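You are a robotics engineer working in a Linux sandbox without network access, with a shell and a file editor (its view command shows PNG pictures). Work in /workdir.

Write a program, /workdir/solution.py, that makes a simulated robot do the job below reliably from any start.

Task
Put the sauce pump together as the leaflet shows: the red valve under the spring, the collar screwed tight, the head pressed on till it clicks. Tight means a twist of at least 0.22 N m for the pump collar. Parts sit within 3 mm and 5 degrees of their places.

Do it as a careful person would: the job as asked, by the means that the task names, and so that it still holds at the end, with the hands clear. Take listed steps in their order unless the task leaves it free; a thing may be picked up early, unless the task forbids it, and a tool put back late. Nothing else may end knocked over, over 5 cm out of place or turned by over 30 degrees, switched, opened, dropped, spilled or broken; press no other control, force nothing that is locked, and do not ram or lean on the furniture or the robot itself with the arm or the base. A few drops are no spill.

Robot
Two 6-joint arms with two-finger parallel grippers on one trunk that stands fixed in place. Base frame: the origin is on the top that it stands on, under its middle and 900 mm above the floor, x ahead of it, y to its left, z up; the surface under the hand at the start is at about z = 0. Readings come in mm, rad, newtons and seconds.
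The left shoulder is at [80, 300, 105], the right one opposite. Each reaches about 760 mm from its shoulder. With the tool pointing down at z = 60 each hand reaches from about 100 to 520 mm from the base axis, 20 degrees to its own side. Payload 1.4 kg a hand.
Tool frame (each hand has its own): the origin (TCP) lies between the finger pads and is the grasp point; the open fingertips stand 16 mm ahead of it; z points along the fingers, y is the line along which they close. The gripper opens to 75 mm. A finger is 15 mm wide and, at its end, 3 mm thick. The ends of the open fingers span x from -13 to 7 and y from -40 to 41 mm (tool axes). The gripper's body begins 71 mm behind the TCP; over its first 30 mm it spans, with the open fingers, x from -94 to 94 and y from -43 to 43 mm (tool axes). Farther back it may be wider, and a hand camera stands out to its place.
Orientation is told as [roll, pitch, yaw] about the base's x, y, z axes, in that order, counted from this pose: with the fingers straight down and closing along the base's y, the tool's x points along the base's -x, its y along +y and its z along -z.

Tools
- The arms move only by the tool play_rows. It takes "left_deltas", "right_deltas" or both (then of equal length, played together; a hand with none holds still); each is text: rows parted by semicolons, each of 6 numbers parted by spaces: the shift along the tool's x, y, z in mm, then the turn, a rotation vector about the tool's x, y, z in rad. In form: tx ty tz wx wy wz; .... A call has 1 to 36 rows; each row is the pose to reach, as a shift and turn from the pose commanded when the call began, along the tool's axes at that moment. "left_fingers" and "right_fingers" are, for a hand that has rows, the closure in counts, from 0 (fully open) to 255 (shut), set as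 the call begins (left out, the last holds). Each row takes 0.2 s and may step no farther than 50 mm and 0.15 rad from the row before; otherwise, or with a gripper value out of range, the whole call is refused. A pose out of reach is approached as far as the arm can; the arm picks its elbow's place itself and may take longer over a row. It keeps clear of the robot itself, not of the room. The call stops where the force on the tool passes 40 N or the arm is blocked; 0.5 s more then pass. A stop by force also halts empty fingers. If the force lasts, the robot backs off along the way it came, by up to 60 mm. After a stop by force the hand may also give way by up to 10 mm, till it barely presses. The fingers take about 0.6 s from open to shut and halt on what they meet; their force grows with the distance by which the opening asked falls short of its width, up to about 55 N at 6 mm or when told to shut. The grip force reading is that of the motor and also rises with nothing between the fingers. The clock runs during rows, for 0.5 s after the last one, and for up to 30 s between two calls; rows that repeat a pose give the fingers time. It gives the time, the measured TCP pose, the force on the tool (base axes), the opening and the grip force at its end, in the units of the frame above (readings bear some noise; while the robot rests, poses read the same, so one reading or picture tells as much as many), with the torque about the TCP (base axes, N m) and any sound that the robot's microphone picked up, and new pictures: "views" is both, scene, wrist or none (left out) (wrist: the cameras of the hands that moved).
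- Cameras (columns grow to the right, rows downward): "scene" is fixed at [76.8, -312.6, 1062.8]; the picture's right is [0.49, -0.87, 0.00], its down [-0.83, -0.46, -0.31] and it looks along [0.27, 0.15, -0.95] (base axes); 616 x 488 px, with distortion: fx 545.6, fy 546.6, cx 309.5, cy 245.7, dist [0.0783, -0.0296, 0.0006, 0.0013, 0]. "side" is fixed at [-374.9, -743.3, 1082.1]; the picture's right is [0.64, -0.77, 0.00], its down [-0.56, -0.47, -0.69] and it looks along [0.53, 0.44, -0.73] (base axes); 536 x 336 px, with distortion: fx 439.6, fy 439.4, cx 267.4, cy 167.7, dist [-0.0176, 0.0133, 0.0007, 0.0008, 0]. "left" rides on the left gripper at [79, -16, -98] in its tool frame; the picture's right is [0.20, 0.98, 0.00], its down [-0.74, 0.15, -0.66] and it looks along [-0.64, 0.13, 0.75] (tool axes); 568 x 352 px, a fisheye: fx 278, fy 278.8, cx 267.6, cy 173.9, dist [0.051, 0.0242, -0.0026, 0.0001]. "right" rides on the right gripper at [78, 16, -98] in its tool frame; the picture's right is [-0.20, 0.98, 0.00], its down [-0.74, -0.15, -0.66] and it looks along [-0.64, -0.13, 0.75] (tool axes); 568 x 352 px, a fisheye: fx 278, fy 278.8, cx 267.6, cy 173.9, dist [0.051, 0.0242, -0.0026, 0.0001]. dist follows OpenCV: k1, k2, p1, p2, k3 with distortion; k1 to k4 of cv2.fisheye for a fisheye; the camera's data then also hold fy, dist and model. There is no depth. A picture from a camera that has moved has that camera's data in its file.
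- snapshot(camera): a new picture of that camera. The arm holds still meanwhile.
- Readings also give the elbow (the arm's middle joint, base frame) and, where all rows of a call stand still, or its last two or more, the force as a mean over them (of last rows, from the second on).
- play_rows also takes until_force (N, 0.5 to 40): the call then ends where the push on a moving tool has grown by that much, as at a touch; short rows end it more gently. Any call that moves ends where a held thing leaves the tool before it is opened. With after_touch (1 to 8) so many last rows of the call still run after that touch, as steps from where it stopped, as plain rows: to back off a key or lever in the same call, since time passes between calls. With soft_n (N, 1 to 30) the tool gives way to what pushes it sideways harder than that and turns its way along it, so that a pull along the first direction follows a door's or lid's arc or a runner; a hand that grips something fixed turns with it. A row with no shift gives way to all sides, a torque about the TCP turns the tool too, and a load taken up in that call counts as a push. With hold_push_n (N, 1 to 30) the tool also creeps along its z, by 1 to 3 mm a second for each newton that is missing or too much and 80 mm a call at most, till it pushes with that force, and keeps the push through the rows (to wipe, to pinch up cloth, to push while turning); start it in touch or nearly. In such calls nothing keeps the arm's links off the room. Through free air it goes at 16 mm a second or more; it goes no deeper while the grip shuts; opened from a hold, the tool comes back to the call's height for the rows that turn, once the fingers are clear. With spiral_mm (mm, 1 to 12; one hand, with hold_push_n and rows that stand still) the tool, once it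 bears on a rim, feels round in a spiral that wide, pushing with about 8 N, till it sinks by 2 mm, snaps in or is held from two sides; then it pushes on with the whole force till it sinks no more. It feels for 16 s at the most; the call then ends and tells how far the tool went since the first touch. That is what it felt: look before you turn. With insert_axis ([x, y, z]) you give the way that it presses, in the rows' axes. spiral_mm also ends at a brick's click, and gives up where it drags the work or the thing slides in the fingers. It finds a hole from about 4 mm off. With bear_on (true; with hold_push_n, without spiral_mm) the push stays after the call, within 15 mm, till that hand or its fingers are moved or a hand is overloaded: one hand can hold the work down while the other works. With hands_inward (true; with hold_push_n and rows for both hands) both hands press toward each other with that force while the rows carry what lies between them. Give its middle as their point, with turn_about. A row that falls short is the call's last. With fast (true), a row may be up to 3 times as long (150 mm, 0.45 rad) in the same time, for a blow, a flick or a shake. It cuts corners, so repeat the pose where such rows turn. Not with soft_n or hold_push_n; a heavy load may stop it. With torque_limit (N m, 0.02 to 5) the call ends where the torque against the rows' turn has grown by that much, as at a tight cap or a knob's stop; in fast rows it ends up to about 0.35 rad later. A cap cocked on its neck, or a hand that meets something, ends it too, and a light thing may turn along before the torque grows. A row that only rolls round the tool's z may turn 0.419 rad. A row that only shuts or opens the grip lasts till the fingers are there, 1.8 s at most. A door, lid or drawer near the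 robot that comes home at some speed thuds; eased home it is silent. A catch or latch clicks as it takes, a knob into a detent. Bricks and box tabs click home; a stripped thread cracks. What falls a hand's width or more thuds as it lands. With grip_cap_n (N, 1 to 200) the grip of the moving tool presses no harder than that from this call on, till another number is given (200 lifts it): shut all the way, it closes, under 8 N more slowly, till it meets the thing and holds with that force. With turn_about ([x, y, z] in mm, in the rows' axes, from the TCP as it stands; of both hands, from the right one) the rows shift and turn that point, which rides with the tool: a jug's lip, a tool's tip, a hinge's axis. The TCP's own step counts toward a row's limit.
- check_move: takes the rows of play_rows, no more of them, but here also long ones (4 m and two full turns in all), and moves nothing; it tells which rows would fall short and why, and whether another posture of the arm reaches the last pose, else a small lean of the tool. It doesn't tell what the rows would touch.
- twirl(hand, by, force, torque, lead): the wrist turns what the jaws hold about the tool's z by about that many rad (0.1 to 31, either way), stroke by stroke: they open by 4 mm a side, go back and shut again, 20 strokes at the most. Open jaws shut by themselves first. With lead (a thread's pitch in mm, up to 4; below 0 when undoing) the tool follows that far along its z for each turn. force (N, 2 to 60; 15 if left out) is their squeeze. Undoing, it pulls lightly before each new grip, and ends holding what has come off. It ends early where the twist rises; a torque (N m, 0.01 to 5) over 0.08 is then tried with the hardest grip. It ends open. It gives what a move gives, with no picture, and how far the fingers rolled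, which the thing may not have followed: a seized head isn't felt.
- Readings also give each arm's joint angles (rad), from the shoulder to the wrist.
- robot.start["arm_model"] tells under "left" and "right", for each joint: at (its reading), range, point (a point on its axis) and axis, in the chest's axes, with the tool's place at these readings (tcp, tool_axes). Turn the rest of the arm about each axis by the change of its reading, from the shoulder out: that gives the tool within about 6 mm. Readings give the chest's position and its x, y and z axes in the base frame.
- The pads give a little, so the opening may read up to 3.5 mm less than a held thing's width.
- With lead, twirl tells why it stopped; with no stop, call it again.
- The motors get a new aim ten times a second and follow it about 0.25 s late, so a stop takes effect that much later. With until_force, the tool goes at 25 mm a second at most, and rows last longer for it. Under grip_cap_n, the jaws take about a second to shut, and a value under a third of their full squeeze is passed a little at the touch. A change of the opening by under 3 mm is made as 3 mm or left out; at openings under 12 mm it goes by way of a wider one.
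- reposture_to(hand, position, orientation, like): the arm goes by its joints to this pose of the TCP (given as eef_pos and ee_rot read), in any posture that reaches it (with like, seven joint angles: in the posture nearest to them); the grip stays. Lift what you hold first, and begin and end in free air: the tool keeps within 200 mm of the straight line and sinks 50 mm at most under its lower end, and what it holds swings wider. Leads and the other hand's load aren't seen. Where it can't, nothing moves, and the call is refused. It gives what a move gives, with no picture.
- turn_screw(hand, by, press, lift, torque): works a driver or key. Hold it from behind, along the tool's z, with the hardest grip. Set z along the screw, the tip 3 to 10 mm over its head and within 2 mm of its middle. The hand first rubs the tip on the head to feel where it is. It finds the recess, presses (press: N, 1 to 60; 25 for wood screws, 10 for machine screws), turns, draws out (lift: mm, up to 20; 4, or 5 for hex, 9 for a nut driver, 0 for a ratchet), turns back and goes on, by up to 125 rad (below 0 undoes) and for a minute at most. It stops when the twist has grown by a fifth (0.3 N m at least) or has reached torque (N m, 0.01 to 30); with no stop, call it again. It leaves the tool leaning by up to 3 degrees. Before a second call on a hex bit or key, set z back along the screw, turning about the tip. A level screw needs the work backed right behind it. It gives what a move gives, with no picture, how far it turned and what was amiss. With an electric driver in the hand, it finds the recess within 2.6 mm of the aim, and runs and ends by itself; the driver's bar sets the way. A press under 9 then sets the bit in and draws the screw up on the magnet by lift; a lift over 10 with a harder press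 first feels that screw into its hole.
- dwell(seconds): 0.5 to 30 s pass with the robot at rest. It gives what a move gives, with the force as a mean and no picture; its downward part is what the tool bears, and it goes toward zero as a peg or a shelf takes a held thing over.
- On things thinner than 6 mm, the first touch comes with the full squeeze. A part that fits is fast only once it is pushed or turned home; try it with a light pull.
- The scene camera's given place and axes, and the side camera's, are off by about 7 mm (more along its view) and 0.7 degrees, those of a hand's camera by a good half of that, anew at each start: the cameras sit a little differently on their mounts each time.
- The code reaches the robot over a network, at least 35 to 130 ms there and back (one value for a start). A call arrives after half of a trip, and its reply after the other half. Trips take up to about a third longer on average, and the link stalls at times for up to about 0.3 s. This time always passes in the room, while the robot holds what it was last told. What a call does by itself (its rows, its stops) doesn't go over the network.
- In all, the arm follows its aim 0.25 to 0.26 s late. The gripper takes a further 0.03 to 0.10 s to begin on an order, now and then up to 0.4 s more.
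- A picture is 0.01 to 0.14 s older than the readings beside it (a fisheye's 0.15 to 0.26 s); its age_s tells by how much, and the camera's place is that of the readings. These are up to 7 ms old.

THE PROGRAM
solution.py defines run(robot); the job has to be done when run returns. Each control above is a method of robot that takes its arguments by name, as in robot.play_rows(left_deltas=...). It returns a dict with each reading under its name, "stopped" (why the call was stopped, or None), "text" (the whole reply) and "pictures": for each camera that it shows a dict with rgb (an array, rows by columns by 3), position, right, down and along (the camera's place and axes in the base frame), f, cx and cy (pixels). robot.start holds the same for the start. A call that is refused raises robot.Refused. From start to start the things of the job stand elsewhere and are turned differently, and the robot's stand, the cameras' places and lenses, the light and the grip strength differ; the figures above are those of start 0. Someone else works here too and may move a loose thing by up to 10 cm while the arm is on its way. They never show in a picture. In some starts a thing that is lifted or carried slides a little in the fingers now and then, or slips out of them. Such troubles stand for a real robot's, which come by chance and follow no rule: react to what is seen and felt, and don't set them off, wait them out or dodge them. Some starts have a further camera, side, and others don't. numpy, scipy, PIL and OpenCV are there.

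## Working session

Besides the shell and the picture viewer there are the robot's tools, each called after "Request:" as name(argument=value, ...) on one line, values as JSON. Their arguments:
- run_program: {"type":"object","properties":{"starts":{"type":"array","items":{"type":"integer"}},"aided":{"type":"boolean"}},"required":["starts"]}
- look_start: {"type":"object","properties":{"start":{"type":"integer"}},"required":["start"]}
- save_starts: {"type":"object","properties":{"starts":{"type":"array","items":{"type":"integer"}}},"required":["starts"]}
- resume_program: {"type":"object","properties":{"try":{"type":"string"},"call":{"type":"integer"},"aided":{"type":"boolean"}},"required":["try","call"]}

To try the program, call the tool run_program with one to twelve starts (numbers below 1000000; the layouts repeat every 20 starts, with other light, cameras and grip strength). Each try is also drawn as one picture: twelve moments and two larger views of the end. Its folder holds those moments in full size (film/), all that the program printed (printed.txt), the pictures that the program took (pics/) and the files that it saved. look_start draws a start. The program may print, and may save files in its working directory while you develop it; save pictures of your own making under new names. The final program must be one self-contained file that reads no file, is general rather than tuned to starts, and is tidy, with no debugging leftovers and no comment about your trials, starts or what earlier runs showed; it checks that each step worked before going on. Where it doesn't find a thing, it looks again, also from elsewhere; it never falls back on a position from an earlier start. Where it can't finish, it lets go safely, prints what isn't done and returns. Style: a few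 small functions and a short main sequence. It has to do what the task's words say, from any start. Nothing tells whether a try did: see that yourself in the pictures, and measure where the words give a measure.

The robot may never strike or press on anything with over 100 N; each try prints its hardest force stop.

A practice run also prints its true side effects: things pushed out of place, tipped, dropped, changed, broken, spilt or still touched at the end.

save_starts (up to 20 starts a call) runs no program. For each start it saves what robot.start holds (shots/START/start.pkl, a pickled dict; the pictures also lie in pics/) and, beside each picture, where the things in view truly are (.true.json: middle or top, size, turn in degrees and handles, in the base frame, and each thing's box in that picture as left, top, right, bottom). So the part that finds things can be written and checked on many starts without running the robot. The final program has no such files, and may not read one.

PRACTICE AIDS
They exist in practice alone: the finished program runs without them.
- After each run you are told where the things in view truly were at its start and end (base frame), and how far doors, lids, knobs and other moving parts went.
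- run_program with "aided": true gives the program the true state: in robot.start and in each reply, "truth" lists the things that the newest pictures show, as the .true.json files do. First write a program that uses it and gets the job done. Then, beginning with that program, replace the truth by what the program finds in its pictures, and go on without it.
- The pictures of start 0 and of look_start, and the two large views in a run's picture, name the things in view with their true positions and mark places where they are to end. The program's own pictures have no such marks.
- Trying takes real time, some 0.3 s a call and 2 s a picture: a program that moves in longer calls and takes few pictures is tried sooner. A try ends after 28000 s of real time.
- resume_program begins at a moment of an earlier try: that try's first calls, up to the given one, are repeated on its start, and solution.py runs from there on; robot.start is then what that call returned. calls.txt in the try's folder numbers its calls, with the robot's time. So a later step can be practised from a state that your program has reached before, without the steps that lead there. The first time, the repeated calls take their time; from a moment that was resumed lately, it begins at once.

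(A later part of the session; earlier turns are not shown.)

```bash
cd /workdir; cat src/d_calib.py src/e_plan.py src/f_job.py; cat exp.py
```

```text
# ---------------------------------------------------------------- calibration

# Looks over the top for the left arm, mirrored for the right: x, y, z, then heading, lean and roll in degrees.
LOOKS = [(250, 280, 230, 0, 35, 0), (370, 330, 200, -35, 30, 0), (380, 120, 250, -10, 40, 25),
         (260, 60, 170, -60, 15, 0), (330, -60, 190, -30, 35, -25), (270, 170, 220, 10, 50, 0),
         (340, 180, 160, -55, 25, 30), (300, 40, 240, -10, 35, -30)]
# Straight edges of a finger in the tool's frame, y counted from its inner face: start, end, outward direction.
FINGER_EDGES = np.array([[(5.94, 2.6, 14.53), (6.57, 6.93, -12.85), Y], [(6.57, 6.93, -12.85), (7.23, 16.75, -38), Y],
                         [(5.94, 0, 14.53), (5.94, 2.6, 14.53), Z], [(-6.11, 0, 14.53), (-18.63, 0, 0.53), -Y],
                         [(-18.63, 0, 0.53), (-57.09, 2.13, -45), -Y]])
ARM_SPREAD = np.array([0.01, 0.012, 0.012, 0.04, 0.04, 0.04, 2.5, 2.5, 3.5, 0.004, 0.004, 0.004, 0.003, 2, 2, 1.2])
SCENE_SPREAD = np.array([7, 7, 15, 0.01, 0.01, 0.01])
STRAY_SPREAD = np.array([0.05, 0.1, 0.1, 0.1, 0.1, 0.1]) * DEG
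BOARD_SPREAD = np.array([30, 30, 0.01, 1e-5, 1e-5, 0.05])


def finger_edge_errors(arm, views):
    """Finds the open fingers in an arm's pictures; returns their pixel errors as a function of the mount's error."""
    grey = np.quantile([view.picture["rgb"].mean(2) for view in views], 0.7, axis=0)
    image = cv2.GaussianBlur(np.minimum(grey / 255, 0.7) ** 2.2, (0, 0), 0.7).astype(np.float32)
    edges = [(start + share * (end - start) + views[0].hands[arm.name][1] / 2 * Y, outwards, unit(end - start))
             for start, end, outwards in FINGER_EDGES for share in np.linspace(0.15, 0.85, 2 + int(norm(end - start) / 4))]
    points, outwards, along = np.moveaxis(np.concatenate([edges, np.array(edges) * [1, -1, 1]]), 1, 0)
    mount_error = np.zeros(6)
    for spread in (12, 8, 5, 3, 2, 1.5):
        pixels, normals = pixels_across(views[0], points, outwards, along, arm.drawn_mount @ from_row(mount_error))
        offsets = np.arange(-2.5 * spread - 1, 2.5 * spread + 1.1, 0.5)
        profiles = sample(image, pixels[:, None] + offsets[:, None] * normals[:, None])
        found, strength = strongest_step(np.gradient(profiles, axis=1), offsets, spread)
        weights = np.minimum(strength / 0.01, 1) * 3 / spread

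        def errors(error, pixels=pixels, normals=normals, found=found, weights=weights):
            moved = views[0].project(points, arm.drawn_mount @ from_row(error)) - pixels
            return weights * ((moved * normals).sum(1) - found)

        mount_error = ARM_SPREAD[6:12] * robust_step(lambda x: errors(x * ARM_SPREAD[6:12]), mount_error / ARM_SPREAD[6:12])
    return errors


def match_features(views):
    """Indices of two views and the two rays, for each feature that both of them show."""
    sift, features, matches = cv2.SIFT_create(contrastThreshold=0.015), [], []
    for view in views:
        brightest = np.max([other.picture["rgb"].mean(2) for other in views if other.camera == view.camera], axis=0)
        beside_fingers = cv2.erode((brightest > 110).astype(np.uint8), np.ones((11, 11)))
        grey = cv2.cvtColor(view.picture["rgb"], cv2.COLOR_RGB2GRAY)
        spots, codes = sift.detectAndCompute(grey, None if view.camera == "scene" else beside_fingers)
        features.append((view.rays(cv2.KeyPoint_convert(spots) - 0.25), np.sqrt(codes / codes.sum(1, keepdims=True))))
    for i, j in itertools.combinations(range(len(views)), 2):
        distance = 1 - features[i][1] @ features[j][1].T
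        partner, nearest = distance.argmin(1), np.partition(distance, 1, axis=1)
        clear = (nearest[:, 0] < 0.6 * nearest[:, 1]) & (distance.argmin(0)[partner] == np.arange(len(partner)))
        matches += [(i, j, features[i][0][k], features[j][0][partner[k]]) for k in np.nonzero(clear)[0]]
    return [np.array(column) for column in zip(*matches)]


def ray_errors(cameras, matches):
    """For each matched feature: by how many pixels its two rays miss each other."""
    first, second, u, v = matches
    u, v = np.einsum("nab,nb->na", cameras[first, :3, :3], u), np.einsum("nab,nb->na", cameras[second, :3, :3], v)
    base = place(cameras[second]) - place(cameras[first])
    a, b = np.cross(base, u), np.cross(base, v)
    return 278 * (a * v).sum(1) / np.sqrt((a * a).sum(1) + (b * b).sum(1))


def calibrate(rig, views, board):
    """Finds the errors of arms and cameras that make all pictures agree; corrects the views and the board."""
    spreads = [ARM_SPREAD, ARM_SPREAD, SCENE_SPREAD, BOARD_SPREAD, np.tile(STRAY_SPREAD, len(views))]
    fingers = [finger_edge_errors(arm, [view for view in views if view.camera == name]) for name, arm in rig.arms.items()]
    matches, first_board = match_features(views), board.pose
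    joints = {name: np.array([view.joints[name] for view in views]) for name in rig.arms}
    drawn = np.array([camera_pose(view.picture) for view in views])

    def state(scaled):
        *arms, scene, moved, stray = np.split(scaled * np.concatenate(spreads), np.cumsum([len(s) for s in spreads[:-1]]))
        models = {name: ArmModel(arm.side, arm.drawn_mount, error) for (name, arm), error in zip(rig.arms.items(), arms)}
        poses = {name: model.tool(joints[name] + stray.reshape(-1, 6)) @ model.mount for name, model in models.items()}
        poses["scene"] = drawn @ from_row(scene)
        cameras = np.array([poses[view.camera][k] for k, view in enumerate(views)])
        return models, scene, cameras, first_board @ from_row(moved)

    def residuals(scaled):
        models, _, cameras, board_pose = state(scaled)
        mounts = [errors(model.error[6:12]) for errors, model in zip(fingers, models.values())]
        rims = [edge_errors(view, edge, board_pose, camera) for view, edge, camera in zip(views, edges, cameras)]
        return np.concatenate([ray_errors(cameras, matches) / tolerance, *mounts, *rims])

    scaled = np.zeros(sum(map(len, spreads)))
    for tolerance, edge_spread in ((30, 0), (12, 0), (5, 0), (2.5, 0), (2, 8), (2, 4), (1.5, 2), (1.5, 1)):
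        edges = [edge_matches(view, board, [], edge_spread) for view in views if edge_spread]
        scaled = robust_step(residuals, scaled)
        models, rig.scene_error, cameras, board.pose = state(scaled)
        for view, camera in zip(views, cameras):
            view.pose = camera
            view.hands = {name: (model.tool(view.joints[name]), view.hands[name][1]) for name, model in models.items()}
    for name, arm in rig.arms.items():
        arm.model = models[name]
# ---------------------------------------------------------------- planning

PINCH = np.array([-1.0, 0, 8])  # the point of the pads that is laid on a part's axis
BACK_OFF, LIFT, SPARE = 55.0, 35.0, 18.0  # the way in along the fingers, the way up, and the opening beyond a part's width
HEADINGS = 24


@dataclass
class Grasps:
    """Ways to hold a part, as arrays over heading and kind: the tool in the part's frame, the width held, and merit."""
    tools: np.ndarray
    widths: np.ndarray
    merits: np.ndarray


def grasps_of(part):
    heading, rank, lean = grid(np.arange(HEADINGS) * 2 * np.pi / HEADINGS, range(len(part.grips)), np.arange(-75, 76, 10) * DEG)
    height, width = np.array(part.grips, float)[rank].T
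    tools = tool_pose(height[:, None] * Z, heading, lean) @ shift(-PINCH)
    fits = clearance(hand(tools, width[:, None] + 3), [part.at(np.eye(4))]) > 0.7
    merits = np.where(fits, -rank - abs(abs(lean) - 25 * DEG) / (20 * DEG) - (lean < 0), -np.inf)
    return Grasps(*(values.reshape(HEADINGS, -1, *values.shape[1:]) for values in (tools, width, merits)))


def ease(arm, stations, wanted, obstacles):
    """How comfortably the arm takes all stations, each a pair of tool poses and openings; -inf where it cannot."""
    joints = [arm.model.solve(tools[wanted]) for tools, _ in stations]
    slack = np.min([room(q) for q in joints], axis=0)
    gaps = np.where(slack > 0.04, 10.0, 0)
    for q, (_, openings) in zip(joints, stations):
        open_ = gaps > 3
        if open_.any():
            movers = limbs(arm, q[open_], np.minimum(openings[wanted][open_, None], 75))
            gaps[open_] = np.minimum(gaps[open_], clearance(movers, obstacles, 10.0))
    scores = np.full(wanted.shape, -np.inf)
    scores[wanted] = np.where(gaps > 3, np.minimum(slack, 0.3) / 0.1 + gaps / 2, -np.inf)
    return scores


def ease_at_rest(arm, pose, grasps, wanted, obstacles):
    """For taking a part up from this pose, or setting it down there."""
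    tools, opening = pose @ grasps.tools, grasps.widths + SPARE
    stations = [(tools, opening), (tools @ shift(-0.4 * BACK_OFF * Z), opening), (tools @ shift(-BACK_OFF * Z), opening + 75),
                (shift(LIFT * Z) @ tools, grasps.widths)]
    return ease(arm, stations, wanted, obstacles)


def lowest_hold(part, tools):
    """How far down on the pump the part can be carried, with the tool held like this in the part's frame."""
    fingertips = apply(tools, FINGER[:6])[..., 2].min(-1)
    return np.maximum(part.seat, (part.mouth if part.peg else part.seat) + 2.5 - fingertips)


def ease_at_pump(arm, part, crock, grasps, wanted, obstacles):
    height = lowest_hold(part, grasps.tools)
    low, high = crock @ shift(height[..., None] * Z) @ grasps.tools, crock @ shift((part.mouth + 12) * Z) @ grasps.tools
    opening = grasps.widths + SPARE
    stations = [(low, opening), (high, grasps.widths), (low @ shift(-BACK_OFF * Z), opening)]
    return ease(arm, stations, wanted & (height <= part.free), obstacles)


def same_poses(part, pose):
    return [pose] + part.reversible * [pose @ shift(part.solids[0].centre * 2) @ turn(X, np.pi)]


@dataclass
class Carry:
    """One taking up and setting down: the part as it lies and as it is to lie, and the tool in its frame."""
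    score: float
    arm: Arm
    start: np.ndarray
    end: np.ndarray
    tool: np.ndarray
    width: float


def best_carry(part, grasps, starts, end, ease_at_end):
    """Starts are triples of arm, pose and ease; ease_at_end gives it for an arm and the grasps that are wanted."""
    period, carries = HEADINGS // part.turns, []
    for arm, start, taking in starts:
        wanted = np.tile(np.isfinite(taking).reshape(-1, period, taking.shape[1]).any(0), (part.turns, 1))
        putting = ease_at_end(arm, wanted)
        scores = np.array([taking + grasps.merits + np.roll(putting, -k * period, 0) for k in range(part.turns)])
        k, *best = np.unravel_index(scores.argmax(), scores.shape)
        carries.append(Carry(scores.max(), arm, start, end @ turn(Z, k * 2 * np.pi / part.turns),
                             grasps.tools[tuple(best)], grasps.widths[tuple(best)]))
    return max(carries, key=lambda carry: carry.score)


def route(arm, goal, obstacles, load=None):
    """Joints to pass on a free way to the goal, raising the arm at the shoulder as far as needed."""
    def gaps(path):
        movers = limbs(arm, path, arm.opening())
        if load is not None:
            movers.append(load.at(arm.model.tool(path) @ inv(arm.pose()) @ load.pose))
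        return clearance(movers, obstacles, 20.0)

    start, raised = arm.joints(), -np.eye(6)[1]
    at_ends = gaps(np.array([start, goal]))
    for first, second in sorted(itertools.product((0, 0.1, 0.22, 0.4, 0.65), repeat=2), key=sum):
        way = [start, start + first * raised, goal + second * raised, goal]
        path = np.vstack([arm.between(a, b, 12) for a, b in zip(way, way[1:])])
        from_ends = norm(place(arm.model.tool(path))[:, None] - place(arm.model.tool(np.array([start, goal]))), axis=-1)
        if (gaps(path) >= np.minimum((at_ends - 3 + 0.12 * from_ends).min(1), 16)).all():
            return way[1:]
    raise Trouble(f"the {arm.name} arm has no free way")


def lookouts(arm, target, obstacles, distances=(190, 230, 280, 340), downs=(15, 28, 45)):
    """Joints from which the arm's camera sees a point just beyond its fingertips; with the camera's places."""
    heading, down, distance = grid(np.arange(HEADINGS) * 2 * np.pi / HEADINGS, np.array(downs) * DEG, distances)
    eye = place(arm.model.mount)
    tools = tool_pose(target, heading, 62 * DEG - down) @ shift(-eye - distance[:, None] * unit(50 * Z - eye))
    joints = arm.model.solve(tools)
    joints = joints[room(joints) > 0.06]
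    if len(joints):
        joints = joints[clearance(limbs(arm, joints, 75), obstacles, 26.0) > 25]
    return joints, place(arm.model.tool(joints) @ arm.model.mount)
# ---------------------------------------------------------------- the job

def parked(arm):
    return solve_joints(arm.side, tool_pose([60, 560 * arm.side, 240], 90 * DEG * arm.side, 25 * DEG))


class Bench:
    """What is known of the work top and of the pump so far."""

    def __init__(self, robot):
        self.rig, self.parts, self.fitted = Rig(robot), pump_parts(), []
        self.crock, self.views, self.fixtures = self.parts["crock"], [], []

    def survey(self):
        for arm in self.rig.arms.values():
            heading = -arm.side * arm.joints()[0]
            raised = tool_pose(place(shift([60, 300 * arm.side, 240]) @ turn(Z, heading) @ shift(280 * X)), heading, 25 * DEG)
            arm.swing(solve_joints(arm.side, raised), parked(arm), opening=75)
        self.views = [self.rig.look("scene")]
        for arm in self.rig.arms.values():
            looks = np.array(LOOKS) * [1, arm.side, 1, arm.side * DEG, DEG, arm.side * DEG]
            stops = solve_joints(arm.side, tool_pose(looks[:, :3], *looks[:, 3:].T))
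            for joints in stops:
                arm.swing(joints)
                self.views.append(self.rig.look(arm.name))
            arm.swing(stops[0], parked(arm))
        self.board = find_board(self.views[0])
        calibrate(self.rig, self.views, self.board)
        self.fixtures = fixtures(self.board)

    def things(self, *without):
        known = [part for part in self.parts.values() if part.pose is not None and part not in without]
        return self.fixtures + [replace(part, berth=0.5) if part in self.fitted else part for part in known]

    def obstacles(self, arm, *without):
        other = self.rig.other(arm)
        upper_arm = Thing("upper arm", UPPER_ARM_SOLIDS, other.model.links(other.joints())[0])
        return self.things(*without) + limbs(other, other.joints(), other.opening()) + [upper_arm]

    def travel(self, arm, joints, load=None, **options):
        grip = None if load is None else inv(arm.pose()) @ load.pose
        arm.swing(*route(arm, joints, self.obstacles(arm, load), load), **options)
        if load is not None:
            load.pose = arm.pose() @ grip
# truth-driven experiment harness
import dev
from dev import *
NAMES={'crock':'sauce crock','lid':'crock lid','barrel':'pump barrel','valve':'foot valve','spring':'return spring','plunger':'pump plunger','collar':'pump collar','head':'pump head'}
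class Spy:
    def __init__(s,robot): s.r=robot;s.start=robot.start;s.Refused=robot.Refused;s.truth={};s.n=0;s.note(robot.start)
    def note(s,r):
        rings=[t for t in r.get('truth') or [] if t['name']=='portion ring']
        if len(rings)==2: s.truth['rings']=rings
        for t in r.get('truth') or []: s.truth[t['name']]=t
        s.last=r
    def __getattr__(s,n):
        if n.startswith('__'): raise AttributeError(n)
        def f(**k):
            r=getattr(s.r,n)(**k);s.n+=1;s.note(r);'heard' in r['text'] and print('   HEARD',s.n,r['text'][r['text'].index('heard'):][:40]);return r
        return f
def true_pose(part,t):
    h=max(S.corners[:,2].max() for S in part.solids);y=t['yaw']*DEG
    M=shift(t['centre'])@turn(Z,y-90*DEG*(part.name in('crock','head')))@shift(-h/2*Z)
    return M@shift(-24*X) if part.name=='head' else M
def set_truth(b,spy,names=None):
    for n,p in b.parts.items():
        if names and n not in names: continue
        t=spy.truth['rings'][n.startswith('second')] if 'ring' in n.split() else spy.truth[NAMES[n]]
        p.pose=true_pose(p,t)
def dump(b,name='bench.pkl',**k):
    st=dict(models={n:(a.drawn_mount,a.model.error,a.slack) for n,a in b.rig.arms.items()},scene=b.rig.scene_error,board=b.board.pose,poses={n:p.pose for n,p in b.parts.items()},fitted=[p.name for p in b.fitted],truth=b.rig.robot.truth,**k)
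    pickle.dump(st,open(name,'wb'))
def vdump(views,name='views.pkl'):
    pickle.dump([dict(v.__dict__,maps={}) for v in views],open(name,'wb'))
def vload(name):
    out=[]
    for d in pickle.load(open(name,'rb')):
        v=View(d['camera'],d['picture'],d['pose'],d['joints'],d['hands']);v.__dict__.update(d);out.append(v)
    return out
def restore(b,name):
    st=pickle.load(open(name,'rb'))
    for n,a in b.rig.arms.items(): a.drawn_mount,e,a.slack=st['models'][n];a.model=ArmModel(a.side,a.drawn_mount,e)
    b.rig.scene_error=st['scene'];b.board=Thing('board',BOARD,st['board']);b.fixtures=fixtures(b.board)
    for n,p in st['poses'].items(): b.parts[n].pose=p
    b.fitted=[b.parts[n] for n in st['fitted']];return st
def settle(arm,goal,point=np.zeros(3),tol=.7,n=5):
    for _ in range(n):
        e=place(goal@shift(point))-place(arm.pose()@shift(point))
        if norm(e)<tol: break
        arm.slide(shift(e)@arm.pose())
    return norm(e)
def show(arm,tag,r=None):
    r=r or arm.rig.reply
    print(' ',tag,'#%d'%arm.rig.robot.n,place(arm.pose()),'F',arm.reading('ft_force'),'T',arm.reading('torque'),'op',arm.opening(),'|',brief(r))
def take(b,part):
    g=grasps_of(part);t=time.process_time()
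    starts=[(a,p,ease_at_rest(a,p,g,np.isfinite(g.merits),b.things(part))) for a in b.rig.arms.values() for p in same_poses(part,part.pose)]
    c=best_carry(part,g,starts,b.crock.pose,lambda a,w:ease_at_pump(a,part,b.crock.pose,g,w,b.things(part)))
    print(part.name,c.arm.name,'score %.1f lean %.0f h %.0f'%(c.score,np.arccos(-c.tool[2,2])/DEG,place(c.tool@shift(PINCH))[2]),'cpu %.1f'%(time.process_time()-t))
    if not np.isfinite(c.score): raise Trouble('no plan')
    arm=c.arm;o=b.rig.other(arm);b.travel(o,parked(o));tool=c.start@c.tool
    b.travel(arm,arm.model.solve(tool@shift(-BACK_OFF*Z)),opening=75);look(b,arm.name,part,'hover')
    arm.slide(tool@shift(-12*Z),opening=min(75,c.width+SPARE));arm.slide(tool,6);e=settle(arm,tool)
    arm.grip(0);show(arm,'grip %.1f'%e)
    grip=inv(arm.pose())@c.start;grip=shift(-Y*place(grip@shift(place(c.tool@shift(PINCH))))[1])@grip
    look(b,arm.name,part,'gripped');arm.slide(shift(LIFT*Z)@arm.pose());part.pose=arm.pose()@grip
    return c,grip
def look(b,cam,part,tag):
    v=b.rig.look(cam);v.tag=(part.name,tag);v.poses={n:p.pose for n,p in b.parts.items()};v.truth=b.rig.robot.last.get('truth');b.views.append(v);return v
def watch(b,arm,part,target):
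    o=b.rig.other(arm);J,E=lookouts(o,target,b.obstacles(o));own=unit((place(arm.pose()@arm.model.mount)-target)[:2])
    sc=3*abs(unit((E-target)[:,:2])@[own[1],-own[0]])-norm(E-target,axis=1)/100-abs(unit(E-target)[:,2]-.4)
    b.travel(o,J[sc.argmax()]);return o
def tr(b,n):
    t=b.rig.robot.truth[NAMES.get(n,'portion ring')];return n,t['centre'],t['yaw'],t['tilt'],t['foot_top_z']
def brief(r):
    t=' '.join(l for l in r['text'].split('\n') if not l.startswith(('left','right','chest','time','truth')))
    for a,c in(('the right tool went since the first touch:','went'),('the left tool went since the first touch:','went'),('the commanded pose is now the measured one','C=M'),("the commanded pose now lies on the row's line, as far along as the tool got",'C=L'),('the force on the tool changed by as much as was asked','FORCE'),('it sank and bears again, or is held from two sides','SANK'),('(right hand)',''),('(left hand)',''),('stopped in row','row')): t=t.replace(a,c)
    return t[:260]
def down(arm): return [float(x) for x in unit(place(inv(arm.read_pose())@links(arm.side,arm.model.solve(shift(-10*Z)@arm.pose())+arm.slack)[-1]))]
def resume(robot,path,cls=None):
    spy=Spy(robot);spy.start=dict(robot.start,pictures=pickle.load(open('/workdir/shots/0/start.pkl','rb'))['pictures'])
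    b=(cls or Bench)(spy);st=restore(b,'/workdir/runs/'+path);spy.n=st['n'];spy.truth=dict(st['truth'],**spy.truth);return spy,b,st
def shorten(v,most): return v*min(1,most/max(norm(v),1e-9))
def hover(arm,goal,tip,tol=.6,n=8):
    for k in range(n):
        arm.slide(goal if k==0 else shift(e)@arm.pose())
        e=place(goal@shift(tip))-place(arm.pose()@shift(tip))
        if norm(e[:2])<tol and abs(e[2])<1.2: break
    return k+1
def feel(arm,tip,hole,inside,press=1.6,side=4.0,pitch=.9,wide=3.2,log=None):
    at=lambda:place(arm.pose()@shift(tip))
    wound=np.zeros(3);k=0;low=at()[2];GAIN[0]=0
    try:
      for n in range(90):
        a=np.sqrt(4*np.pi*k*.8/pitch);r=a*pitch/2/np.pi
        if r>wide: return False,n
        aim=hole+r*np.array([np.cos(a),np.sin(a)])
        want=np.r_[shorten(aim-at()[:2]+wound[:2],side),-press]
        wound=wound+arm.nudge(want-wound)
        if log is not None: log.append((k,*at(),*wound,*arm.reading('ft_force')))
        if at()[2]<inside: return True,n
        if at()[2]>low-.5: k+=1
        elif k==0: wound[:2]*=.5
        low=min(low,at()[2])
      return False,n
    finally: GAIN[0]=6
def sink(arm,tip,low,step=8,lag=3.5,log=None):
    at=lambda:place(arm.pose()@shift(tip));xy=at()[:2];wound=0;GAIN[0]=0
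    for n in range(40):
        if at()[2]<low+.7 or wound<-lag: break
        wound+=arm.nudge(np.r_[.5*shorten(xy-at()[:2],1.5),max(low-at()[2],-step,-lag-1-wound)])[2]
        if log is not None: log.append((-1,*at(),0,0,wound,*arm.reading('ft_force')))
    GAIN[0]=6;return at()[2],wound
def tt(b,n):
    t=b.rig.robot.truth[NAMES.get(n,'portion ring')];return '%s %s y%.0f t%.0f %s'%(n,np.array(t['centre']),t['yaw'],t['tilt'],np.array(t['foot_top_z']))
BASE={'lid':'crock','barrel':'lid','valve':'barrel','spring':'barrel','plunger':'barrel','collar':'plunger','first ring':'plunger','second ring':'plunger','head':'plunger'}
def bring(b,n):
    spy=b.rig.robot;part=b.parts[n];c,grip=take(b,part);arm=c.arm
    at=lambda z:c.end@shift(z*Z)@inv(grip)
    b.travel(arm,arm.model.solve(at(max(part.mouth,197*(n=='collar' or 'ring' in n.split()))+14)),part)
    o=watch(b,arm,part,place(c.end@shift(part.mouth*Z)));hover(arm,at(max(part.mouth,197*(n=='collar' or 'ring' in n.split()))+8),place(grip),1.5)
    part.pose=arm.pose()@grip;look(b,arm.name,part,'above');look(b,o.name,part,'above')
    if 'ring' in n.split(): t=min(spy.truth['rings'],key=lambda t:-t['centre'][2]-1000*(t['centre'][2]>200))
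    else: t=spy.truth[NAMES[n]]
    h=max(S.corners[:,2].max() for S in part.solids);cen=place(part.pose@shift(h/2*Z+24*X*(n=='head')))
    e=np.subtract(t['centre'],cen);hole=np.array(spy.truth[NAMES[BASE[n]]]['centre'][:2])-e[:2]
    print('  above',t['centre'],t['tilt'],'truth-model',e,tt(b,BASE[n]))
    end=shift([*(hole-place(c.end)[:2]),12-e[2]-place(c.end)[2]])@c.end
    if n in('lid',): end=end@turn(Z,wrap((spy.truth['sauce crock']['yaw']-t['yaw'])*DEG,np.pi/2))
    dump(b,f'b_{n}.pkl',n=spy.n,grip=grip,end=end,arm=arm.name,width=c.width);print('  dumped',spy.n)
    return arm,grip,end,c.width
def put(b,n,arm,grip,end,width,depth=4):
    spy=b.rig.robot;part=b.parts[n];o=b.rig.other(arm);tip=place(grip);z0=place(end)[2];log=[]
    k=hover(arm,end@shift((part.mouth+3)*Z)@inv(grip),tip);part.pose=arm.pose()@grip;look(b,arm.name,part,'near');look(b,o.name,part,'near')
    ok,m=feel(arm,tip,place(end)[:2],z0+part.mouth-depth,log=log);print('  feel',k,ok,m,place(arm.pose()@grip)-place(end))
    low=lowest_hold(part,inv(grip))
    if ok: z,w=sink(arm,tip,z0+low-2*(low==part.seat),log=log);print('  sink low %.1f z %.1f w %.1f'%(low,z-z0,w))
    pickle.dump(np.array(log)-[0,*place(end),0,0,0,0,0,0],open(f'log_{n}.pkl','wb'))
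    part.pose=arm.pose()@grip;look(b,arm.name,part,'in');look(b,o.name,part,'in');dump(b,f'b_{n}_in.pkl',n=spy.n,grip=grip,end=end,arm=arm.name,width=width)
    if not ok: raise Trouble('not in')
def leave(b,n,arm,end,width):
    spy=b.rig.robot;part=b.parts[n];o=b.rig.other(arm)
    r=arm.grip(min(75,width+SPARE));print('  open',brief(r));arm.slide(arm.pose()@shift(-BACK_OFF*Z))
    part.pose=end@shift(part.seat*Z);b.fitted.append(part)
    look(b,arm.name,part,'after');look(b,o.name,part,'after');print('  ',[(t['centre'],t['tilt']) for t in spy.truth['rings']] if 'ring' in n.split() else tt(b,n),tt(b,'crock'))
    b.travel(o,parked(o));b.travel(arm,parked(arm),opening=75);look(b,'scene',part,'parked')
    dump(b,f'b_{n}_done.pkl',n=spy.n);print('  done',spy.n)
def resume(robot,path,cls=None):
    spy=Spy(robot);spy.start=dict(robot.start,pictures=pickle.load(open('/workdir/shots/0/start.pkl','rb'))['pictures'])
    b=(cls or Bench)(spy);st=restore(b,'/workdir/runs/'+path);spy.n=st['n'];spy.truth=dict(st['truth'],**spy.truth);return spy,b,st
import traceback
def oops():
    t=traceback.format_exc().strip().split('\n');print('OOPS',[l.strip().replace('File "/workdir/','')[-45:] for l in t if l.strip().startswith('File')][-5:],t[-1])
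def stroke_plan(b,centre,arms=None):
    part=b.parts['collar'];best=None;H=np.arange(72)*5*DEG
    for arm in arms or b.rig.arms.values():
        for lean in np.array([-25,-15,15,22,30,40])*DEG:
            tools=tool_pose(centre,H,lean)@shift(-PINCH);q=arm.model.solve(tools);ok=room(q)>.08
            if not ok.any(): continue
            ok[ok]=clearance(limbs(arm,q[ok],58),b.things(part),8.)>4
            run=0
            for k in range(144):
                run=run+1 if ok[k%72] else 0
                if best is None or run>best[0]: best=(run,arm,lean,H[k%72])
            
    return best
GIVE=.22
def tap(arm,tip,aim,mouth,depth,push,log=None):
    at=lambda:place(arm.pose()@shift(tip))
    GAIN[0]=0;lag=0
    try:
        for n in range(25):
            side=.7*shorten(aim-at()[:2],2)*(lag<1.2 or n<3)
            short=-arm.nudge(np.r_[side,-1.5])[2];lag=max(0,lag+short) if short>.5 else 0
            F=arm.reading('ft_force')[2]
            if log is not None: log.append((n,*at(),0,0,lag,*arm.reading('ft_force')))
            if at()[2]+GIVE*max(F,0)<mouth-depth: return True
            if (lag>push/3 or F>push+3) and n>2: return False
    finally: GAIN[0]=6
PUSH={'lid':7,'barrel':14,'valve':16,'spring':22,'plunger':30,'collar':7,'first ring':7,'second ring':7,'head':28}
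def put(b,n,arm,grip,end,width,depth=3.5):
    spy=b.rig.robot;part=b.parts[n];o=b.rig.other(arm);tip=place(grip);z0=place(end)[2];log=[]
    for k in range(14):
        off=np.sqrt(k)*.7*np.array([np.cos(2.4*k),np.sin(2.4*k),0]);aim=place(end)+off
        hover(arm,shift(off)@end@shift((part.mouth+5)*Z)@inv(grip),tip,1.,4)
        if k==0: part.pose=arm.pose()@grip;look(b,arm.name,part,'near');look(b,o.name,part,'near')
        ok=tap(arm,tip,aim[:2],z0+part.mouth,depth,PUSH[n],log);print('  tap',k,ok,place(arm.pose()@grip)-place(end),arm.reading('ft_force')[2],brief(b.rig.reply))
        if ok: break
        arm.slide(shift(7*Z)@arm.pose())
    low=lowest_hold(part,inv(grip))
    if ok: z,w=sink(arm,tip,z0+low-9*(low==part.seat),lag=PUSH[n]/3,log=log);print('  sink low %.1f z %.1f w %.1f'%(low,z-z0,w),arm.reading('ft_force'),brief(b.rig.reply))
    pickle.dump(np.array(log)-[0,*place(end),0,0,0,0,0,0],open(f'log_{n}.pkl','wb'))
    part.pose=arm.pose()@grip;look(b,arm.name,part,'in');look(b,o.name,part,'in');dump(b,f'b_{n}_in.pkl',n=spy.n,grip=grip,end=end,arm=arm.name,width=width)
    if not ok: raise Trouble('not in')
COMPLIANCE=np.array([0.2,0.18,0.14,2.1,2.1,2.1])*DEG/1000
def bear_down(arm,point,low,most,step=1.5,each=None,k=3.):
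    start=arm.pose();height=lambda q:place(arm.model.tool(q)@shift(point))[...,2];top=height(arm.joints())
    lag=stored=0;GAIN[0]=0
    try:
        for n in range(60):
            q=arm.joints();z=height(q);F=arm.reading('ft_force')[2]
            if z+GIVE*max(F-3,0)<low: return True
            if F>most+3 and lag>1.5: return False
            extra=max(0,lag-1.5)-stored;stored+=extra
            here,below=arm.model.solve(shift(np.outer([z-top,z-top-step+extra],Z))@start)
            give=-COMPLIANCE*(height(q+1e-4*np.eye(6))-z)/1e-4
            arm.play(3*[q+.6*(here-q)+below-here+give*k*extra])
            lag=max(0,lag+step-z+height(arm.joints()))
            if each: each(n,lag)
    finally: GAIN[0]=6
```

```bash
cd /workdir; cat t_d.py t_c.py t_col.py t_f.py mont.py; grep -n "def " old/c_see1.py; cat solution.py; ls runs | tr '\n' ' '
```

```text
from exp import *
def load(s):
    d=glob.glob('runs/02[56]_start%d'%s)[0];V=vload(d+'/views.pkl');st=pickle.load(open(d+'/b.pkl','rb'));return V,st
if __name__=='__main__':
    V,st=load(26)
    for v in V[17:]:
        print(v.tag[0],v.camera,place(v.hands[v.camera][0]) if v.camera!='scene' else '',[t['centre'] for t in v.truth if t['name']=='crock lid'])
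    ims=[]
    for s in range(20,40):
        V,st=load(s);v=V[0];b=st['board']
        a,c=np.meshgrid(np.arange(400,-400,-1.7),np.arange(260,-200,-1.7))
        P=apply(b,np.stack([c,a,0*a+15],-1));im=cv2.remap(v.picture['rgb'][:,:,::-1],v.project(P).astype(np.float32),None,cv2.INTER_CUBIC)
        cv2.putText(im,str(s),(5,20),0,.7,(0,255,255),2);ims.append(im)
    cv2.imwrite('v/a.png',mont(ims,4))
from t_d import *
def tru(st,n):
    T=st['truth'];return T['rings'][n.startswith('second')] if 'ring' in n.split() else T[NAMES[n]]
def crop(v,c,half,size=235):
    c=np.array(c,float);d=c-place(v.pose);r=unit(np.cross(d,Z));u=unit(np.cross(r,d))
    a,b=np.meshgrid(np.linspace(-half,half,size),np.linspace(half,-half,size))
    return cv2.remap(v.picture['rgb'][:,:,::-1],v.project(c+a[...,None]*r+b[...,None]*u).astype(np.float32),None,cv2.INTER_CUBIC)
if __name__=='__main__':
    ims=[]
    for s in range(20,40):
        V,st=load(s)
        for n in pump_parts():
            t=tru(st,n)
            if 3<t['tilt']<177:
                print(s,n,t['centre'],t['tilt'],t['yaw'])
                for v in [v for v in V if v.tag==(n,'close')][:2]:
                    im=crop(v,t['centre'],max(45,.75*max(t['size'])));cv2.putText(im,'%d %s %d'%(s,n,t['tilt']),(3,14),0,.5,(0,255,255));ims.append(im)
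    cv2.imwrite('v/a.png',mont(ims,8))
from t_c import *
def truth_pose(p,t,st):
    h=max(S.corners[:,2].max() for S in p.solids)
    y=t['yaw']*DEG;tl=t['tilt']*DEG
    if t['tilt'] in(0,180): M=true_pose(p,t)
    else: M=shift(t['centre'])@turn(Z,y+90*DEG)@turn(Y,tl)@shift(-h/2*Z)
    return M
def gauge(st):
    t=st['truth']['pump drying board'];return place(st['board'])-[*t['centre'][:2],0]
def board_colour(v,st):
    a,c=np.meshgrid(np.arange(-120,121,8),np.arange(-300,301,8));P=apply(st['board'],np.stack([a,c,0*a+12],-1).reshape(-1,3))
    px=sample(v.picture['rgb'].astype(np.float32),v.project(P));px=px[np.isfinite(px).all(1)];px=px[px[:,2]>1.15*px[:,0]+3]
    return np.median(px,0) if len(px)>30 else None
if __name__=='__main__':
    D={};refs=[]
    rng=np.random.default_rng(0)
    for s in range(20,40):
        V,st=load(s);parts=pump_parts();g=gauge(st)
        for n,p in parts.items(): p.pose=shift(g)@truth_pose(p,tru(st,n),st)
        for v in V[:-1]:
            ref=board_colour(v,st)
            if ref is None: continue
            refs.append((s,v.camera=='scene',*ref));im=cv2.GaussianBlur(v.picture['rgb'].astype(np.float32),(0,0),.7)
            for n,p in parts.items():
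                t=tru(st,n)
                if (s,n)==(26,'lid') or (t['tilt']%180 and n in('lid','crock','head','collar','barrel')): continue
                S=p.solids[0];loc=S.centre+(S.skin-S.centre)*(.9 if n in('crock','lid') else .45)
                if n=='lid': loc=loc[norm(loc[:,:2],axis=1)>38]
                if n=='barrel': loc=S.centre+(S.skin-S.centre)*[.4,.4,.6]
                if 'ring' in n.split(): loc=S.centre+(S.skin-S.centre)*[.8,.8,.3]
                P=apply(p.pose,loc[rng.choice(len(loc),25)]);P=P[shown(v,P,[q for q in parts.values() if q is not p])]
                if len(P) and norm(P[0]-place(v.pose))<(330 if v.camera!='scene' else 2000): D.setdefault(n.split()[-1],[]).append(np.c_[sample(im,v.project(P)),np.tile(ref,(len(P),1))])
            for n,loc in(('board',np.c_[rng.uniform(-120,120,40),rng.uniform(-300,300,40),np.full(40,12)]),('wood',np.c_[rng.choice([-170,-150,145,160],40),rng.uniform(-300,300,40),np.zeros(40)]),('leaflet',np.c_[np.full(40,250),rng.uniform(60,400,40),rng.uniform(20,120,40)])):
                P=apply(st['board'],loc);P=P[shown(v,P,list(parts.values()))]
                if len(P): D.setdefault(n,[]).append(np.c_[sample(im,v.project(P)),np.tile(ref,(len(P),1))])
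    D={k:np.vstack(x) for k,x in D.items()};pickle.dump((D,refs),open('v/col.pkl','wb'))
    r=np.array(refs);print('board ref pct',np.percentile(r[:,2:],[2,50,98],axis=0))
from t_col import *
from multiprocessing import Pool
ORDER=['crock','lid','barrel','collar','head','first ring','second ring','valve','spring']
def pick(V,s):
    C=[v for v in V if v.tag[1]=='close' and not(s==26)];keep=[]
    for v in sorted(C,key=lambda v:-place(v.pose)[2]):
        if all(norm(place(v.pose)-place(k.pose))>130 for k in keep): keep.append(v)
    return V[:17]+keep[:6]
def err(p,pose,t,g):
    h=max(S.corners[:,2].max() for S in p.solids);c=place(pose@shift(h/2*Z+24*X*(p.name=='head')))-g
    tl=tilt(pose)/DEG;tt=t['tilt']
    if p.reversible: tl=min(tl,180-tl);tt=min(tt,180-tt)
    ey=wrap(yaw(pose)/DEG-t['yaw']+90,360 if p.name=='head' else 90) if p.turns<24 else wrap(np.arctan2(pose[1,2],pose[0,2])/DEG-t['yaw']-90,180) if tt>40 else 0
    return c-t['centre'],tl-tt,ey
def one(s):
    V,st=load(s);V=pick(V,s);parts=pump_parts();board=Thing('board',BOARD,st['board']);g=gauge(st);out=[]
    pl=parts['plunger'];pl.pose=board.pose@shift(PLUNGER_SOCKET);covers=[pl];res={}
    for n in ORDER:
        if len(sys.argv)>2 and n not in sys.argv[2].split(',') and n!='crock': continue
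        p=parts[n];t0=time.process_time();log=[];p.pose,sc=find(V,p,board,covers,log);covers.append(p)
        e=min((err(p,p.pose,t,g) for t in(st['truth']['rings'] if 'ring' in n.split() else [tru(st,n)])),key=lambda e:norm(e[0]))
        res[n]=(sc,e,time.process_time()-t0,log,p.pose)
    return s,res
if __name__=='__main__':
    R=dict(Pool(2).map(one,eval(sys.argv[1]),1));pickle.dump(R,open('v/find.pkl','wb'))
    for n in ORDER:
        r=[(s,*R[s][n]) for s in R if n in R[s]]
        if not r: continue
        print(n,'score',np.percentile([x[1] for x in r],[0,50,100]),'err med',np.median([[*abs(x[2][0]),abs(x[2][1]),abs(x[2][2])] for x in r],0),'t %.1f'%np.mean([x[3] for x in r]))
        for s,sc,e,t,log,_ in r:
            if norm(e[0])>5.5 or abs(e[1])>7 or abs(e[2])>7: print('    ',s,'%.2f'%sc,e[0],'%.0f %.0f'%e[1:],[(tuple(map(int,p)),round(float(v),2),round(float(q),2)) for p,v,q in log] if norm(e[0])>15 else '')
import cv2,numpy as np,sys
def mont(ims,cols,size=None):
    if size is None: size=(max(i.shape[1] for i in ims),max(i.shape[0] for i in ims))
    rows=(len(ims)+cols-1)//cols
    out=np.zeros((rows*size[1],cols*size[0],3),np.uint8)
    for k,i in enumerate(ims):
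        s=min(size[0]/i.shape[1],size[1]/i.shape[0])
        if abs(s-1)>1e-3: i=cv2.resize(i,None,fx=s,fy=s,interpolation=cv2.INTER_CUBIC if s>1 else cv2.INTER_AREA)
        i=i[:size[1],:size[0]]
        r,c=divmod(k,cols); out[r*size[1]:r*size[1]+i.shape[0],c*size[0]:c*size[0]+i.shape[1]]=i
    return out
3:def ramp(value, low, high):
7:def likeness(view, colour):
15:def shown(view, points, covers):
24:def edge_matches(view, thing, covers, spread):
48:def edge_errors(view, match, pose, camera=None):
53:def contrast(views, thing, poses, moves, covers, band):
75:def best_pose(views, thing, poses, reach, step, covers=()):
84:def find_board(scene):
import sys;sys.path.insert(0,'/workdir')
from exp import *
def run(robot):
    spy,b,st=resume(robot,'023_start19/b_head.pkl')
    try:
        arm=b.rig.arms[st['arm']];o=b.rig.other(arm);grip,end=st['grip'],st['end'];tip=place(grip);part=b.parts['head']
        arm.slide(shift(70*Z)@arm.pose());q=arm.joints()
        for a in(1.2,-1.2):
            q2=q.copy();q2[5]=np.clip(q[5]+a,-2,2);arm.swing(q2);part.pose=arm.pose()@grip;look(b,o.name,part,'under')
            print(part.pose[:3,2],unit(place(b.views[-1].pose)-place(part.pose)))
    except Exception: oops()
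    finally: vdump(b.views)
002_start7 003_start7 004_start12 004_start2 005_start1 005_start3 005_start9 006_start16 006_start19 006_start2 006_start9 007_start18 008_start18 009_start18 009_start6 010_start6 011_start6 012_start6 013_start6 014_start6 015_start19 015_start6 016_start19 016_start6 017_start19 018_start19 019_start19 020_start19 021_start19 022_start19 023_start19 024_start19 025_start20 025_start21 025_start22 025_start23 025_start24 025_start25 025_start26 025_start27 025_start28 025_start29 026_start30 026_start31 026_start32 026_start33 026_start34 026_start35 026_start36 026_start37 026_start38 026_start39 027_start39 027_start59 028_start19 029_start19 
```

View /workdir/start0/pics/000_scene.png

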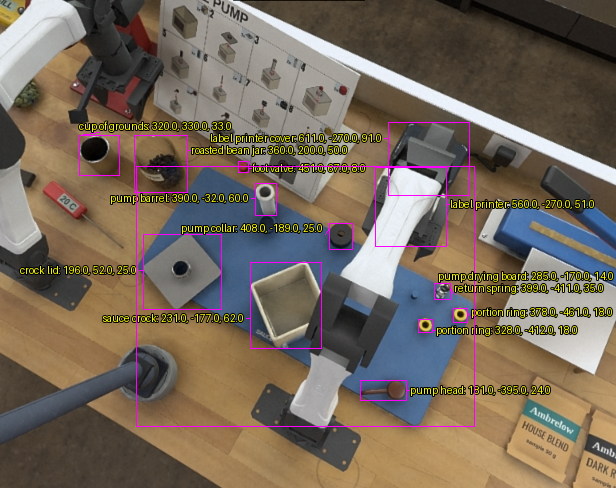

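```bash
cd /workdir; cat old/c_see1.py; head -c 3500 tbl.txt; python t_d.py | head -3
```

```text
# ---------------------------------------------------------------- seeing

def ramp(value, low, high):
    return np.clip((value - low) / (high - low), 0, 1)


def likeness(view, colour):
    """For each pixel, from 0 to 1, how well it could be a surface of that colour."""
    if colour not in view.maps:
        red, green, blue = np.moveaxis(cv2.GaussianBlur(view.picture["rgb"].astype(np.float32), (0, 0), 0.7) + 6, -1, 0)
        view.maps[colour] = ramp(np.log(blue / red), 0.0, 0.35).astype(np.float32)
    return view.maps[colour]


def shown(view, points, covers):
    """Whether the points lie in the picture with none of the covers before them."""
    pixels, (rows, columns, _) = view.project(points), view.picture["rgb"].shape
    inside = (pixels > 3).all(-1) & (pixels < [columns - 4, rows - 4]).all(-1)
    for cover in covers + hands(view):
        inside[inside] = ~cover.hides(place(view.pose), points[inside])
    return inside


def edge_matches(view, thing, covers, spread):
    """Looks for a thing's outline within about spread mm of where it is expected. Returns the points in the thing's
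    frame, the edge's normals in the picture, how far along them each edge was found, and weights."""
    matches = [(np.zeros((0, 3)), np.zeros((0, 2)), np.zeros(0), np.zeros(0))]
    image = view.maps.setdefault("linear", (view.picture["rgb"].astype(np.float32) / 255) ** 1.5)
    for colour, (_, local, outwards, along) in thing.outline(thing.pose[None], place(view.pose)).items():
        points, outwards, along = apply(thing.pose, local), outwards @ thing.pose[:3, :3].T, along @ thing.pose[:3, :3].T
        kept = shown(view, points, covers) & shown(view, points + 1.5 * unit(outwards), covers)
        if kept.sum() < 3:
            continue
        pixels, normals = pixels_across(view, points[kept], outwards[kept], unit(along[kept]))
        reach = max(1.5, spread * view.picture["f"] / np.median(norm(points[kept] - place(view.pose), axis=1)))
        offsets = np.arange(-2 * reach - 2, 2 * reach + 2.1, 0.5)
        lines = pixels[:, None] + offsets[:, None] * normals[:, None]
        beside = normals[:, None, ::-1] * [1, -1]
        profiles = sum(sample(image, lines + k * beside) for k in (-1, 0, 1)) / 3
        step = (sample(likeness(view, colour), lines - 2 * normals[:, None])
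                - sample(likeness(view, colour), lines + 2 * normals[:, None]))
        change = norm(np.gradient(profiles, axis=1), axis=-1) / (norm(profiles, axis=-1) + 0.3)
        found, strength = strongest_step(change * (ramp(step, 0.05, 0.6) + 1e-3), offsets, reach)
        matches.append((local[kept], normals, (pixels * normals).sum(1) + found, ramp(strength, 0.003, 0.03) / reach))
    return [np.concatenate(column) for column in zip(*matches)]


def edge_errors(view, match, pose, camera=None):
    points, normals, found, weights = match
    return weights * ((view.project(apply(pose, points), camera) * normals).sum(-1) - found)


def contrast(views, thing, poses, moves, covers, band):
    """For each pose and each move of it: how well the outline parts the thing's colour from other colours."""
    total, length = np.zeros((len(poses), len(moves))), np.zeros((len(poses), 1))
    for view in views:
        centre = place(poses).mean(0)
        scale = view.picture["f"] / norm(centre - place(view.pose))
        for colour, (index, *edge) in thing.outline(poses, place(view.pose)).items():
            points, outwards, along = (np.einsum("nab,nb->na", poses[index, :3, :3], column) for column in edge)
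            points += place(poses)[index]
            kept = shown(view, points, covers)
            index, points, outwards, along = index[kept], points[kept], outwards[kept], along[kept]
            pixels, normals = pixels_across(view, points, outwards, unit(along))
            slopes = np.stack([view.project(points + axis) - pixels for axis in (X, Y, Z)], 1)
            weights = norm(np.einsum("na,nab->nb", along, slopes), axis=1)
            moved = (pixels[:, None] + moves @ slopes).astype(np.float32)
            aside = (max(1.2, band * scale) * normals[:, None]).astype(np.float32)
            steps = np.nan_to_num(sample(likeness(view, colour), moved - aside) - sample(likeness(view, colour), moved + aside))
            gather = (index == np.arange(len(poses))[:, None]) * weights
            total, length = total + gather @ steps, length + gather.sum(1, keepdims=True)
    return total / (length + 0.1 * length.max() + 5)


def best_pose(views, thing, poses, reach, step, covers=()):
    """The best of these poses, each tried on a level grid around its place; and its contrast."""
    across = np.arange(-reach, reach + 0.1, step)
    moves = np.transpose(grid(across, across, [0]))
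    scores = contrast(views, thing, poses, moves, list(covers), 0.7 * step)
    pose, move = np.unravel_index(scores.argmax(), scores.shape)
    return shift(moves[move]) @ poses[pose], scores.max()


def find_board(scene):
    board = Thing("board", BOARD, shift([330, 0, 0]))
    board.pose = max((best_pose([scene], board, shift([[0, y, 0]]) @ board.pose, 100, 10) for y in range(-400, 401, 200)),
                     key=lambda result: result[1])[0]
    board.pose, score = best_pose([scene], board, board.pose @ turn(Z, np.arange(-10, 11) * DEG), 21, 3)
    if score < 0.3:
        raise Trouble("the board is not in sight")
    return board
--- 0 ['scene', 'right', 'left', 'side'] [  76.8 -312.6 1062.8] (488, 616, 3) 545.6 [399.4, 296.2, 130.5] [399.8, -296.8, 130.6] [0.0, 0.0, 105.0]
    sauce crock [231.0, -177.0, 62.0] [112.0, 112.0, 100.0] 142.0 0 [12.0, 112.0] 
    crock lid [196.0, 52.0, 25.0] [114.0, 114.0, 26.0] -110.0 0 [12.0, 38.0] 
    pump barrel [390.0, -32.0, 60.0] [35.0, 35.0, 96.0] -131.0 0 [12.0, 108.0] 
    foot valve [451.0, 67.0, 8.0] [21.0, 21.0, 16.0] -56.0 180 [0.0, 16.0] 
    return spring [399.0, -411.0, 35.0] [20.0, 20.0, 46.0] 125.0 0 [12.0, 58.0] 
    pump plunger [360.0, -295.0, 60.0] [21.0, 21.0, 95.0] -90.0 0 [12.0, 107.0] HID
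    portion ring [378.0, -461.0, 18.0] [24.0, 24.0, 12.0] -32.0 0 [12.0, 24.0] 
    portion ring [328.0, -412.0, 18.0] [24.0, 24.0, 12.0] -130.0 0 [12.0, 24.0] 
    pump collar [408.0, -189.0, 25.0] [46.0, 46.0, 26.0] 128.0 0 [12.0, 38.0] 
    pump head [181.0, -395.0, 24.0] [34.0, 82.0, 24.0] -146.0 0 [12.0, 37.0] 
    cup of grounds [320.0, 330.0, 33.0] [60.0, 57.0, 65.0] -90.0 0 [0.0, 65.0] 
    roasted bean jar [360.0, 200.0, 50.0] [80.0, 80.0, 100.0] -90.0 0 [0.0, 100.0] 
    print key [543.0, -310.0, 79.0] None None None None HID
    label printer [560.0, -270.0, 51.0] [130.0, 200.0, 101.0] -90.0 0 [0.0, 101.0] 
    pump drying board [285.0, -170.0, 14.0] [620.0, 260.0, 28.0] -90.0 0 [0.0, 28.0] 
    label printer cover [611.0, -270.0, 91.0] None None None None 
--- 1 ['scene', 'right', 'left', 'side'] [ -99.7 -277.7 1400.9] (488, 616, 3) 645.1 [397.1, 296.6, 131.5] [399.5, -297.1, 130.8] [0.1, -0.0, 104.9]
    sauce crock [310.0, -70.0, 62.0] [112.0, 112.0, 100.0] -90.0 0 [12.0, 112.0] 
    crock lid [277.0, 113.0, 25.0] [114.0, 114.0, 26.0] -86.0 0 [12.0, 38.0] 
    pump barrel [453.0, 190.0, 60.0] [35.0, 35.0, 96.0] 104.0 0 [12.0, 108.0] 
    foot valve [323.0, 203.0, 20.0] [21.0, 21.0, 16.0] 2.0 0 [12.0, 28.0] 
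    return spring [409.0, -47.0, 35.0] [20.0, 20.0, 46.0] 174.0 0 [12.0, 58.0] 
    pump plunger [410.0, -195.0, 60.0] [21.0, 21.0, 95.0] -90.0 0 [12.0, 107.0] 
    portion ring [213.0, -163.0, 18.0] [24.0, 24.0, 12.0] 48.0 0 [12.0, 24.0] 
    portion ring [327.0, -393.0, 12.0] [24.0, 24.0, 12.0] -178.0 90 [-5.0, 29.0] 
    pump collar [295.0, -227.0, 25.0] [46.0, 46.0, 26.0] 14.0 0 [12.0, 38.0] 
    pump head [445.0, -368.0, 24.0] [34.0, 82.0, 24.0] 44.0 0 [12.0, 37.0] 
    roasted bean jar [410.0, 300.0, 50.0] [80.0, 80.0, 100.0] -90.0 0 [0.0, 100.0] 
    cup of grounds [370.0, 430.0, 33.0] [60.0, 57.0, 65.0] -90.0 0 [0.0, 65.0] 
    print key [593.0, -210.0, 79.0] None None None None 
    probe thermometer [249.0, 393.0, 9.0] [215.0, 32.0, 18.0] -100.0 0 [0.0, 18.0] 
    sauce pump leaflet [603.0, 157.0, 133.0] [420.0, 193.0, 265.0] -87.0 0 [0.0, 265.0] 
    pump drying board [335.0, -70.0, 14.0] [620.0, 260.0, 28.0] -90.0 0 [0.0, 28.0] 
--- 2 ['scene', 'right', 'left', 'side'] [  56.8  -50.8 1087.2] (488, 616, 3) 628.8 [399.5, 297.0, 130.3] [399.5, -296.7, 130.9] [-0.1, 0.0, 104.8]
    sauce crock [236.0, 4.0, 62.0] [112.0, 112.0, 100.0] -17.0 0 [12.0, 112.0] 
    crock lid [217.0, 285.0, 25.0] [114.0, 114.0, 26.0] -119.0 0 [12.0, 38.0] 
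    pump barrel [343.0, 290.0, 60.0] [35.0, 35.0, 96.0] 28.0 0 [12.0, 108.0] 
    foot valve [413.0, 249.0, 20.0] [21.0, 21.0, 16.0] 77.0 0 [12.0, 28.0] 
    return spring [433.0, -102.0, 35.0] [20.0, 20.0, 46.0] -26.0 0 [12.0, 58.0] 
    pump plunger [387.0, -110.0, 60.0] [21.0, 21.0, 95.0] -90.0 0 [12.0, 107.0] 
    portion ring [344.0, -66.0, 18.0] [24.0, 24.0, 1crock left [328.56 -67.57 170.46] [[288.0, -9.0, 25.0]]
lid left [285.2    8.06  83.75] [[273.0, 58.0, 25.0]]
barrel left [329.44  46.21 141.01] [[273.0, 58.0, 25.0]]
```

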